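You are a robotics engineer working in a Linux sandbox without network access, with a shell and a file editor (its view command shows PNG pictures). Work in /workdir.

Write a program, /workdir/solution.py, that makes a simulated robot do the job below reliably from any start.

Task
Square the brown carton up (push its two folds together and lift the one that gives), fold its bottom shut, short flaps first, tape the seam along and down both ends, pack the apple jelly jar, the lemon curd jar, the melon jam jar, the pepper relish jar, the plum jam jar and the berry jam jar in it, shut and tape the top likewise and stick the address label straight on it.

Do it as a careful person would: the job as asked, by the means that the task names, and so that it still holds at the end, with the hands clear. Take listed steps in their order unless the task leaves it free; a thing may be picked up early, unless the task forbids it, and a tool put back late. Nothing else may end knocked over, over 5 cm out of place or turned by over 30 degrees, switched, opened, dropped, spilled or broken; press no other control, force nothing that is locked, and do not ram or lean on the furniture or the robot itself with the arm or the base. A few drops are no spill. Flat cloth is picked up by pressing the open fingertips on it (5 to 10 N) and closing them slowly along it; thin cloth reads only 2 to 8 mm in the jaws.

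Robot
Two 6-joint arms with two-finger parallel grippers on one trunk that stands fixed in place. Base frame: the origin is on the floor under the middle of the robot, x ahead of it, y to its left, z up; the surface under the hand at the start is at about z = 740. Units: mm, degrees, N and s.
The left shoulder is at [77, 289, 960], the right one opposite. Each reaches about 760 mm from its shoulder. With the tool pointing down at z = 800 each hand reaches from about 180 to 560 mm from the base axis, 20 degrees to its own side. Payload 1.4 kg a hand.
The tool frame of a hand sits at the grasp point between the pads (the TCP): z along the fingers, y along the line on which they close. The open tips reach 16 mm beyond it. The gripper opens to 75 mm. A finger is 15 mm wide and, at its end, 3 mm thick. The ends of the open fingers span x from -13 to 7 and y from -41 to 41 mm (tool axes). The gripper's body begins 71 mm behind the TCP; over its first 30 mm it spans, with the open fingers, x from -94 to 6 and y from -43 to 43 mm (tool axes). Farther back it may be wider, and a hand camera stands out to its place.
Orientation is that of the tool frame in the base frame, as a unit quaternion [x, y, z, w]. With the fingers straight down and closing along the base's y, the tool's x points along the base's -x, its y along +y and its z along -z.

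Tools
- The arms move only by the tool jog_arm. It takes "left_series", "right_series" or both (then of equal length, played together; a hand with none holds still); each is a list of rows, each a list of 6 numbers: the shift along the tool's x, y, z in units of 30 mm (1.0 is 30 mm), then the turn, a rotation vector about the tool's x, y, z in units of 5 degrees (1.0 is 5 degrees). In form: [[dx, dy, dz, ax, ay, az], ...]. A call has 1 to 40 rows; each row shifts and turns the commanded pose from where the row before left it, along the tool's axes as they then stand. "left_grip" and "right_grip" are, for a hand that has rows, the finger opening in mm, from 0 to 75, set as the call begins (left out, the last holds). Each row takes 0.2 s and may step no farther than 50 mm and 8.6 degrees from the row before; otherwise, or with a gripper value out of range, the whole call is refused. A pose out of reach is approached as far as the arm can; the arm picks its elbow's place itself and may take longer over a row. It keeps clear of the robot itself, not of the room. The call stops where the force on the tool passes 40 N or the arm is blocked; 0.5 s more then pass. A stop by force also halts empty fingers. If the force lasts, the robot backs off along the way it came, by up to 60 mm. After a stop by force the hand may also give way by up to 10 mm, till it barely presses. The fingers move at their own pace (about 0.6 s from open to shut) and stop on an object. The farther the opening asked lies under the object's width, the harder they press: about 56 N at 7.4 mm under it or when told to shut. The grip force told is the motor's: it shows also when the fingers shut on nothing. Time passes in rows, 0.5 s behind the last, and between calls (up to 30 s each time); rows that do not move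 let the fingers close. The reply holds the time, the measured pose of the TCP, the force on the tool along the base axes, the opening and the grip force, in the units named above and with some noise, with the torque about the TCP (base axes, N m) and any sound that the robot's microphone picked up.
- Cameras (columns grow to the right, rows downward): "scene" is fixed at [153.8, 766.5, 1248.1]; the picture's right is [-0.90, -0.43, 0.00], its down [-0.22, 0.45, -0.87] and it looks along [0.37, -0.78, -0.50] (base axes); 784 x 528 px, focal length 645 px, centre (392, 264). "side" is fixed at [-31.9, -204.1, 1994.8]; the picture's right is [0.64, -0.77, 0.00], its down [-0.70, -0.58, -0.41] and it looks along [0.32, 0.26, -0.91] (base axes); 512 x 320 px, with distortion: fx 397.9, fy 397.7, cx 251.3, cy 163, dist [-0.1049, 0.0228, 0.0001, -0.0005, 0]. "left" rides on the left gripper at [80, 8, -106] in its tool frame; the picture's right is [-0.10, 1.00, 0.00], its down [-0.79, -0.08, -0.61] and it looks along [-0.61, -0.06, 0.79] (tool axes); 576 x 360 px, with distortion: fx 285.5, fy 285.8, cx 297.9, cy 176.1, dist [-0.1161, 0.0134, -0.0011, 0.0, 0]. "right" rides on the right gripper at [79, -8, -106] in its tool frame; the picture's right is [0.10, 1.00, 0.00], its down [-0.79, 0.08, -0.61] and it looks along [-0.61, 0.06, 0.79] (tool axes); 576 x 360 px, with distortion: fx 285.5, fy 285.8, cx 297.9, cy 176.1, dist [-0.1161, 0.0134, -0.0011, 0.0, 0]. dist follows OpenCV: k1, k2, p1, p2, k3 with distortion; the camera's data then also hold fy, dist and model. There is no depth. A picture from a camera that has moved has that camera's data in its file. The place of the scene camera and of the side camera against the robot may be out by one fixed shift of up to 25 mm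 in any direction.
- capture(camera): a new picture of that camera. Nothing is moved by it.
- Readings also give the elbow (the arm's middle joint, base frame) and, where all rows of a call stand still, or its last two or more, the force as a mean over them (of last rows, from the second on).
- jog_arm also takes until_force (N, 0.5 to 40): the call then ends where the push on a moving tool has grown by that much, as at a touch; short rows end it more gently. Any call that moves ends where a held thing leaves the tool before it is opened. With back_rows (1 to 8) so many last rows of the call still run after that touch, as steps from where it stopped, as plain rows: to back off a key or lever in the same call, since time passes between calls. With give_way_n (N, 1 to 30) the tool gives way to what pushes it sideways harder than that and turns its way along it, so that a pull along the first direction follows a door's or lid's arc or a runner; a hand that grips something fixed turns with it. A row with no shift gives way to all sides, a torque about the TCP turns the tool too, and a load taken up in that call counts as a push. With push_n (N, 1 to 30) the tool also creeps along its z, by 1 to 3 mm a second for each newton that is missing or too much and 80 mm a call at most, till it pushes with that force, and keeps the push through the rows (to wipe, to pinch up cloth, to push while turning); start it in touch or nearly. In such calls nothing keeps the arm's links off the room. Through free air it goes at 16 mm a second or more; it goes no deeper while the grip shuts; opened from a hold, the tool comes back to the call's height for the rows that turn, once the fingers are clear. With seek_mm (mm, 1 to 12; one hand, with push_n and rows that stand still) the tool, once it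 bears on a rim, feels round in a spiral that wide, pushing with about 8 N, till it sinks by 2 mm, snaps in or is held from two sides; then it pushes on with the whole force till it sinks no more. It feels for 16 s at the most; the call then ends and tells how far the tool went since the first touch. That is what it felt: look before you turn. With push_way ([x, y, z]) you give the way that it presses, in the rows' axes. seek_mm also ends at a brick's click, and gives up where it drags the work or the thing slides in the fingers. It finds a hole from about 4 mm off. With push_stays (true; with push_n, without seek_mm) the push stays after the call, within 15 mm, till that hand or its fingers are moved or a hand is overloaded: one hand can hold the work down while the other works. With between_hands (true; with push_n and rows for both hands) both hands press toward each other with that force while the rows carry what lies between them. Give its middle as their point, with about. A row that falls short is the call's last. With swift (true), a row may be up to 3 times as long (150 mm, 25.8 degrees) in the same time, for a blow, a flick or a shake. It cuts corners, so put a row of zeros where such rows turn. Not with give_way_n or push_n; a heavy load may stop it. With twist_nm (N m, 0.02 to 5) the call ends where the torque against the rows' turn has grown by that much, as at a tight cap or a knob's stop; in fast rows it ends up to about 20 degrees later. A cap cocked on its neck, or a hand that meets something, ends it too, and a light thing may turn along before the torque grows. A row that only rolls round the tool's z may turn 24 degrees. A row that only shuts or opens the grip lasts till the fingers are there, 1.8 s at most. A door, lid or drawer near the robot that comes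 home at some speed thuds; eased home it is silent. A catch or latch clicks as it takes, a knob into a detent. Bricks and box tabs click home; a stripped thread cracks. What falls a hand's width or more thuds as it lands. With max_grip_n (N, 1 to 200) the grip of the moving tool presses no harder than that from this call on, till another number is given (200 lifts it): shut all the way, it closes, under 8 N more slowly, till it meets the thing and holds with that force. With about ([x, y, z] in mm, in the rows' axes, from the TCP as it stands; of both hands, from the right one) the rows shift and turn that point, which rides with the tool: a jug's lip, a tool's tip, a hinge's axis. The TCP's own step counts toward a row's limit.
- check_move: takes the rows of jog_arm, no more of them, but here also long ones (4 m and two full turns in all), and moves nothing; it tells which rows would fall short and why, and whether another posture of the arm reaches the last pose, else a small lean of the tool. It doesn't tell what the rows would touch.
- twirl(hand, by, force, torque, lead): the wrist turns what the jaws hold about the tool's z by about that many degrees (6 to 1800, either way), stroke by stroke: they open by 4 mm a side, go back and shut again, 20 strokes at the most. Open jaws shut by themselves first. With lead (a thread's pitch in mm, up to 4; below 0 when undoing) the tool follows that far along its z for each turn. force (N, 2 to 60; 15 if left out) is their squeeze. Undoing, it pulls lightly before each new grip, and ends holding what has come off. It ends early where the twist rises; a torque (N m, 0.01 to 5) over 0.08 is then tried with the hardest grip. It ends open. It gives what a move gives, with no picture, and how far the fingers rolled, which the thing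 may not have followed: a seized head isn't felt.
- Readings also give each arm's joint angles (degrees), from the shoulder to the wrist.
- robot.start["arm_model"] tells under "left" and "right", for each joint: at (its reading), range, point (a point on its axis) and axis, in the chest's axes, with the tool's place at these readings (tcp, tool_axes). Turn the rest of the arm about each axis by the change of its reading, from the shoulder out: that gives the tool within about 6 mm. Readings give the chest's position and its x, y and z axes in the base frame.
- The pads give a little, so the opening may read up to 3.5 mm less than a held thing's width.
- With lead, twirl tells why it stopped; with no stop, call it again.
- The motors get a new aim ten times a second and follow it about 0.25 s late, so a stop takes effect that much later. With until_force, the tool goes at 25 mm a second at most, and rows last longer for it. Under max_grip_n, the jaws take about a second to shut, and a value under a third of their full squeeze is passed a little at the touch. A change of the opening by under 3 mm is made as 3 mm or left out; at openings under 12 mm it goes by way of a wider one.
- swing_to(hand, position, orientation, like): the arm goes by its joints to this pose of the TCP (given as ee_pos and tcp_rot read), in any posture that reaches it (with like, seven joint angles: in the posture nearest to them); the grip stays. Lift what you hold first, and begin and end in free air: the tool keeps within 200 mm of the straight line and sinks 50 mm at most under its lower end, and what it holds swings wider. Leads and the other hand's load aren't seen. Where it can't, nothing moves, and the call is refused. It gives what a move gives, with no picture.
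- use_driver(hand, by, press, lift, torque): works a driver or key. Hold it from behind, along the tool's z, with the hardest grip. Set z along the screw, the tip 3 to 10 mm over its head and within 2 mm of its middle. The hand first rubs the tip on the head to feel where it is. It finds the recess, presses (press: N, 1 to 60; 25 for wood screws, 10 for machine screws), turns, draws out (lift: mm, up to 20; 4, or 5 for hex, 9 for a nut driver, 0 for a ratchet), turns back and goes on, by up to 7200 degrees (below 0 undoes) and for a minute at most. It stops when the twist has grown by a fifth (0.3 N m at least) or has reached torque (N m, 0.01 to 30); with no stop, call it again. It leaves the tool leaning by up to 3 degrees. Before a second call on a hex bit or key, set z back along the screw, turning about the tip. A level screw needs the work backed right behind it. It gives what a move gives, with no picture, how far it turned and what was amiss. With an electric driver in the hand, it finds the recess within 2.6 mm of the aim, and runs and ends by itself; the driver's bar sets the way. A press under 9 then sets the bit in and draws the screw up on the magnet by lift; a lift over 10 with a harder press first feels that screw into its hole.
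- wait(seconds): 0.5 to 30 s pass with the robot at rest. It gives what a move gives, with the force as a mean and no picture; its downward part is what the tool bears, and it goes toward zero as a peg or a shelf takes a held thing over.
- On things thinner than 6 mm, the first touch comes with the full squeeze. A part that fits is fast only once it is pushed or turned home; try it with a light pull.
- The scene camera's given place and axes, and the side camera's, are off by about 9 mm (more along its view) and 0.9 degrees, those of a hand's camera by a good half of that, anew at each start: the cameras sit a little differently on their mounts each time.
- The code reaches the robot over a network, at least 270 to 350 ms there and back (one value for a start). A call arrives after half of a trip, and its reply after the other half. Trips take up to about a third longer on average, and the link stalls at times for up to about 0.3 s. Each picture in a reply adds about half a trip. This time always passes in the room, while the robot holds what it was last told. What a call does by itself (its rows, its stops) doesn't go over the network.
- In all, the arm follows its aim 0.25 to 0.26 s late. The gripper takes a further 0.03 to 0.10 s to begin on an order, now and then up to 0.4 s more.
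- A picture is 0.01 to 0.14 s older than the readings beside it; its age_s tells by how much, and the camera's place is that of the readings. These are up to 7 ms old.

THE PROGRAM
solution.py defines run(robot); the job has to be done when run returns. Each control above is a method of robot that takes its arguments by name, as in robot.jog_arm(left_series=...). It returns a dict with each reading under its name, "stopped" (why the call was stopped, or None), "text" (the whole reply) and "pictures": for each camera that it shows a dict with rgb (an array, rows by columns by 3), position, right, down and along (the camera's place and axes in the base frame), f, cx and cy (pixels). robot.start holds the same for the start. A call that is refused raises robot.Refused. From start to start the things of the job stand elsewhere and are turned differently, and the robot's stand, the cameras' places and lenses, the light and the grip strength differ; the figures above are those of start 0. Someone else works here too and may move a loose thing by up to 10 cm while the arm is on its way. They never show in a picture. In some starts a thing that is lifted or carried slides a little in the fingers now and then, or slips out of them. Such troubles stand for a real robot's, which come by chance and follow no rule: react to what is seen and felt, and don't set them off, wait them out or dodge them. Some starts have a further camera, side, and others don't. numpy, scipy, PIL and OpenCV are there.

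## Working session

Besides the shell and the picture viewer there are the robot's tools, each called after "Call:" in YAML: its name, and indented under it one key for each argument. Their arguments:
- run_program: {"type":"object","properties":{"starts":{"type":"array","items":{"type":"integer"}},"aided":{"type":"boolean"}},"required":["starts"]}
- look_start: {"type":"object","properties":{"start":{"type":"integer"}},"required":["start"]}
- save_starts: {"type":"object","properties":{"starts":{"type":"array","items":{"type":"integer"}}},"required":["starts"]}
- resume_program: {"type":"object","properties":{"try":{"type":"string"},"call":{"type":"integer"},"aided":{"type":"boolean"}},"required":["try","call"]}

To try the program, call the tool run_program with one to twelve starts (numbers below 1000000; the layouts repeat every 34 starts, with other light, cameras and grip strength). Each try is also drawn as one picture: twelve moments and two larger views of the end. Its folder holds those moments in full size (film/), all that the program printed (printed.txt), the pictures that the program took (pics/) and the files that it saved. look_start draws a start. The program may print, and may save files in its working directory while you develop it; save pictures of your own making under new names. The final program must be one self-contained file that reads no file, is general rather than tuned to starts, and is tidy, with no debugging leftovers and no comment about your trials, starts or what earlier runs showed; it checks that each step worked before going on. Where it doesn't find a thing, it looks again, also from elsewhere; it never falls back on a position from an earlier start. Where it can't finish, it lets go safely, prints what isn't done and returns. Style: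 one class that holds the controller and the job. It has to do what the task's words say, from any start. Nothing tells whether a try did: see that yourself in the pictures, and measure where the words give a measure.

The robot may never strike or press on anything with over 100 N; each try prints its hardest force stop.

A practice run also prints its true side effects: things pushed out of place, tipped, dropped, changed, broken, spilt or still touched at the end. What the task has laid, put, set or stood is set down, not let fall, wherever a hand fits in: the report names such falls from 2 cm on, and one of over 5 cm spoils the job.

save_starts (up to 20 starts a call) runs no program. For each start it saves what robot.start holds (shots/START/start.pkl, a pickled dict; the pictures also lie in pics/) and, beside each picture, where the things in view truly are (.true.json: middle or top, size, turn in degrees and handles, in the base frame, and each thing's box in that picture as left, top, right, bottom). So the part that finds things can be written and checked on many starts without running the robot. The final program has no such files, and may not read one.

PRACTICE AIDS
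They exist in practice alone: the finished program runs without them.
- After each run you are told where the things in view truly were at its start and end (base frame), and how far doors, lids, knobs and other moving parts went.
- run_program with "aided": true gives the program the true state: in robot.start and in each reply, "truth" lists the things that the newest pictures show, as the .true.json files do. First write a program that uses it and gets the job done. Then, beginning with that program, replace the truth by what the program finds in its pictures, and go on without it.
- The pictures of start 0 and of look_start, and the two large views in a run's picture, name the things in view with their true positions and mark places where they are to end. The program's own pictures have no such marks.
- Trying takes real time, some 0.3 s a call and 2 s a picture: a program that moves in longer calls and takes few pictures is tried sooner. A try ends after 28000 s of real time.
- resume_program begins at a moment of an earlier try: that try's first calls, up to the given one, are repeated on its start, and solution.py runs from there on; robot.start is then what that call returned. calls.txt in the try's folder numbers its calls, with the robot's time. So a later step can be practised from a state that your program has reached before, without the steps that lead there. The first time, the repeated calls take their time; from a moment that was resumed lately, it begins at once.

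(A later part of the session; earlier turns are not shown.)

View /workdir/tmp/m.png

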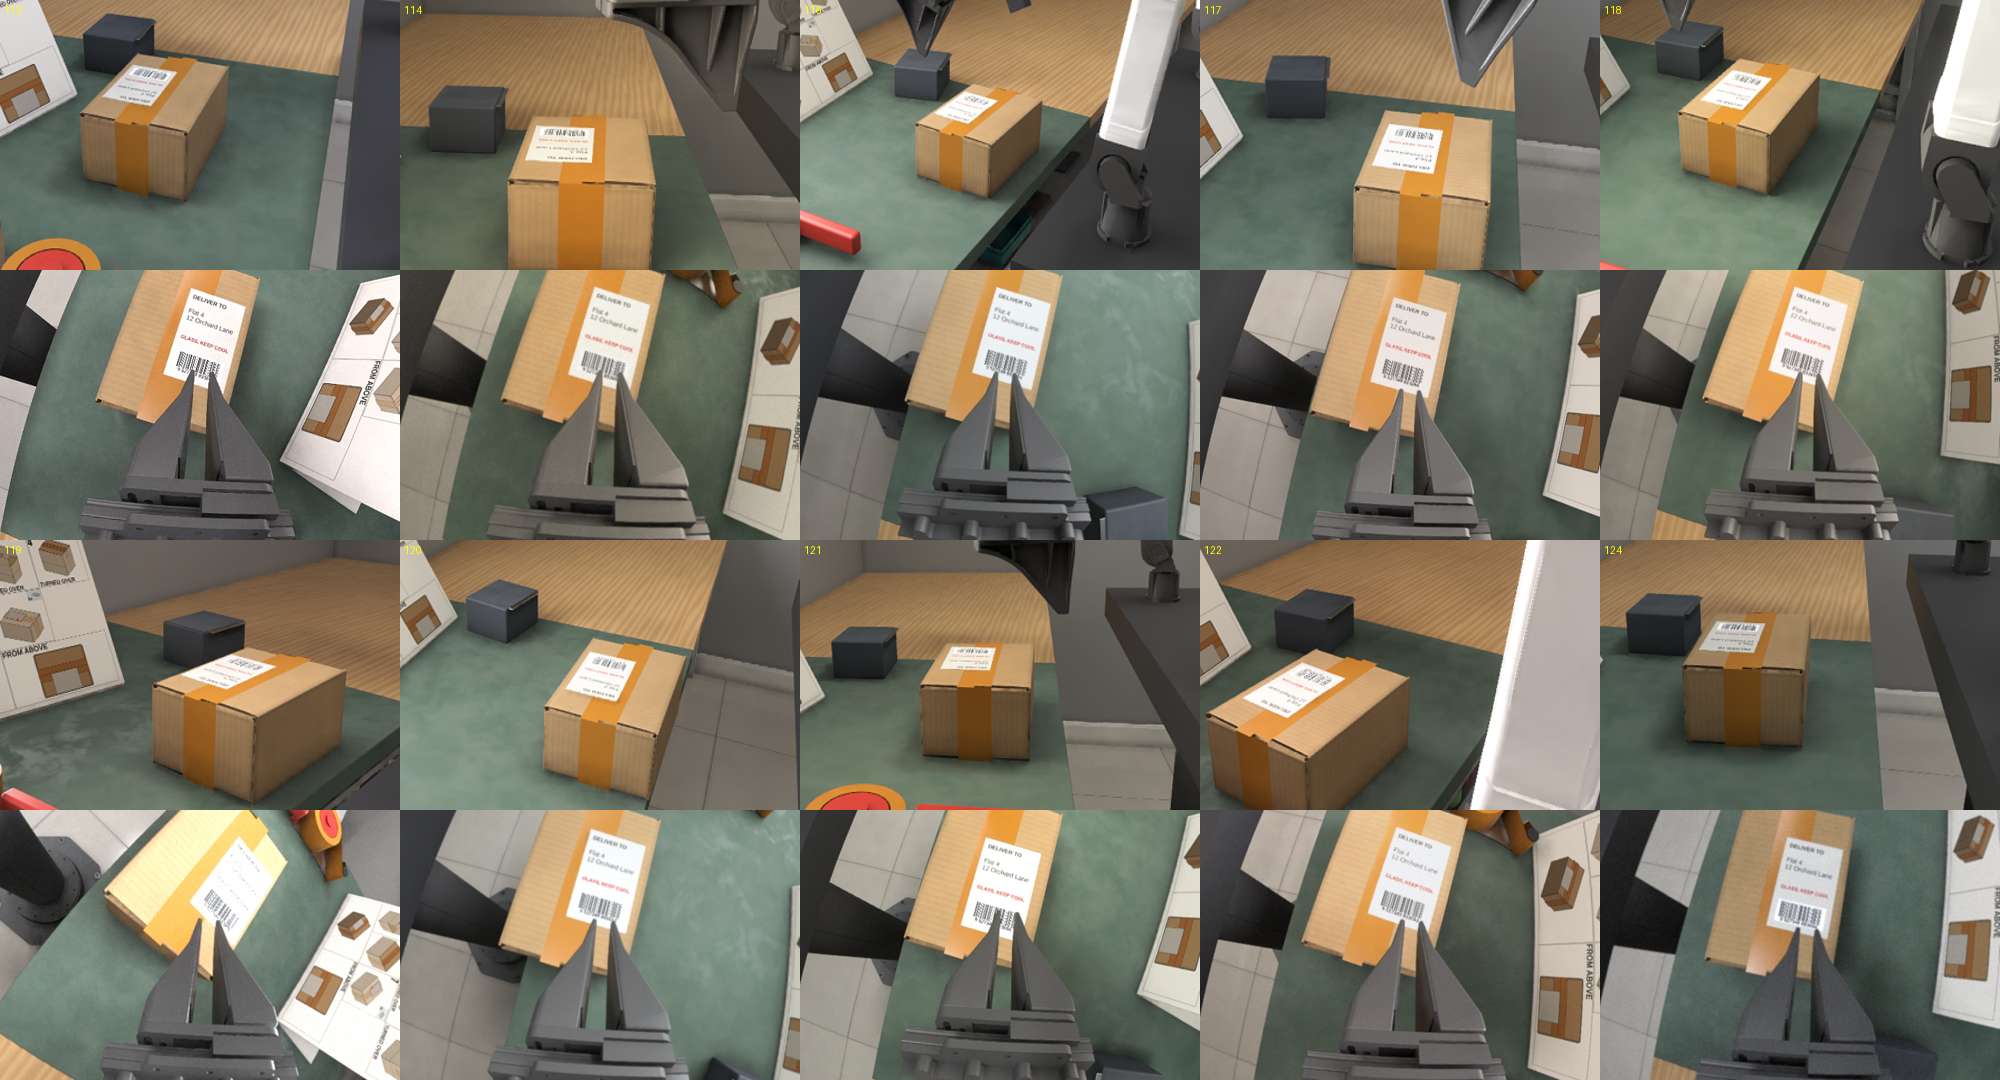

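```bash
cd /workdir && cmp solution.py runs/129_start124/solution.py && echo "identical to the tested program" && python -c "import solution; print(solution.run)"
```

```text
identical to the tested program
<function run at 0x7ff9e53ce840>
```

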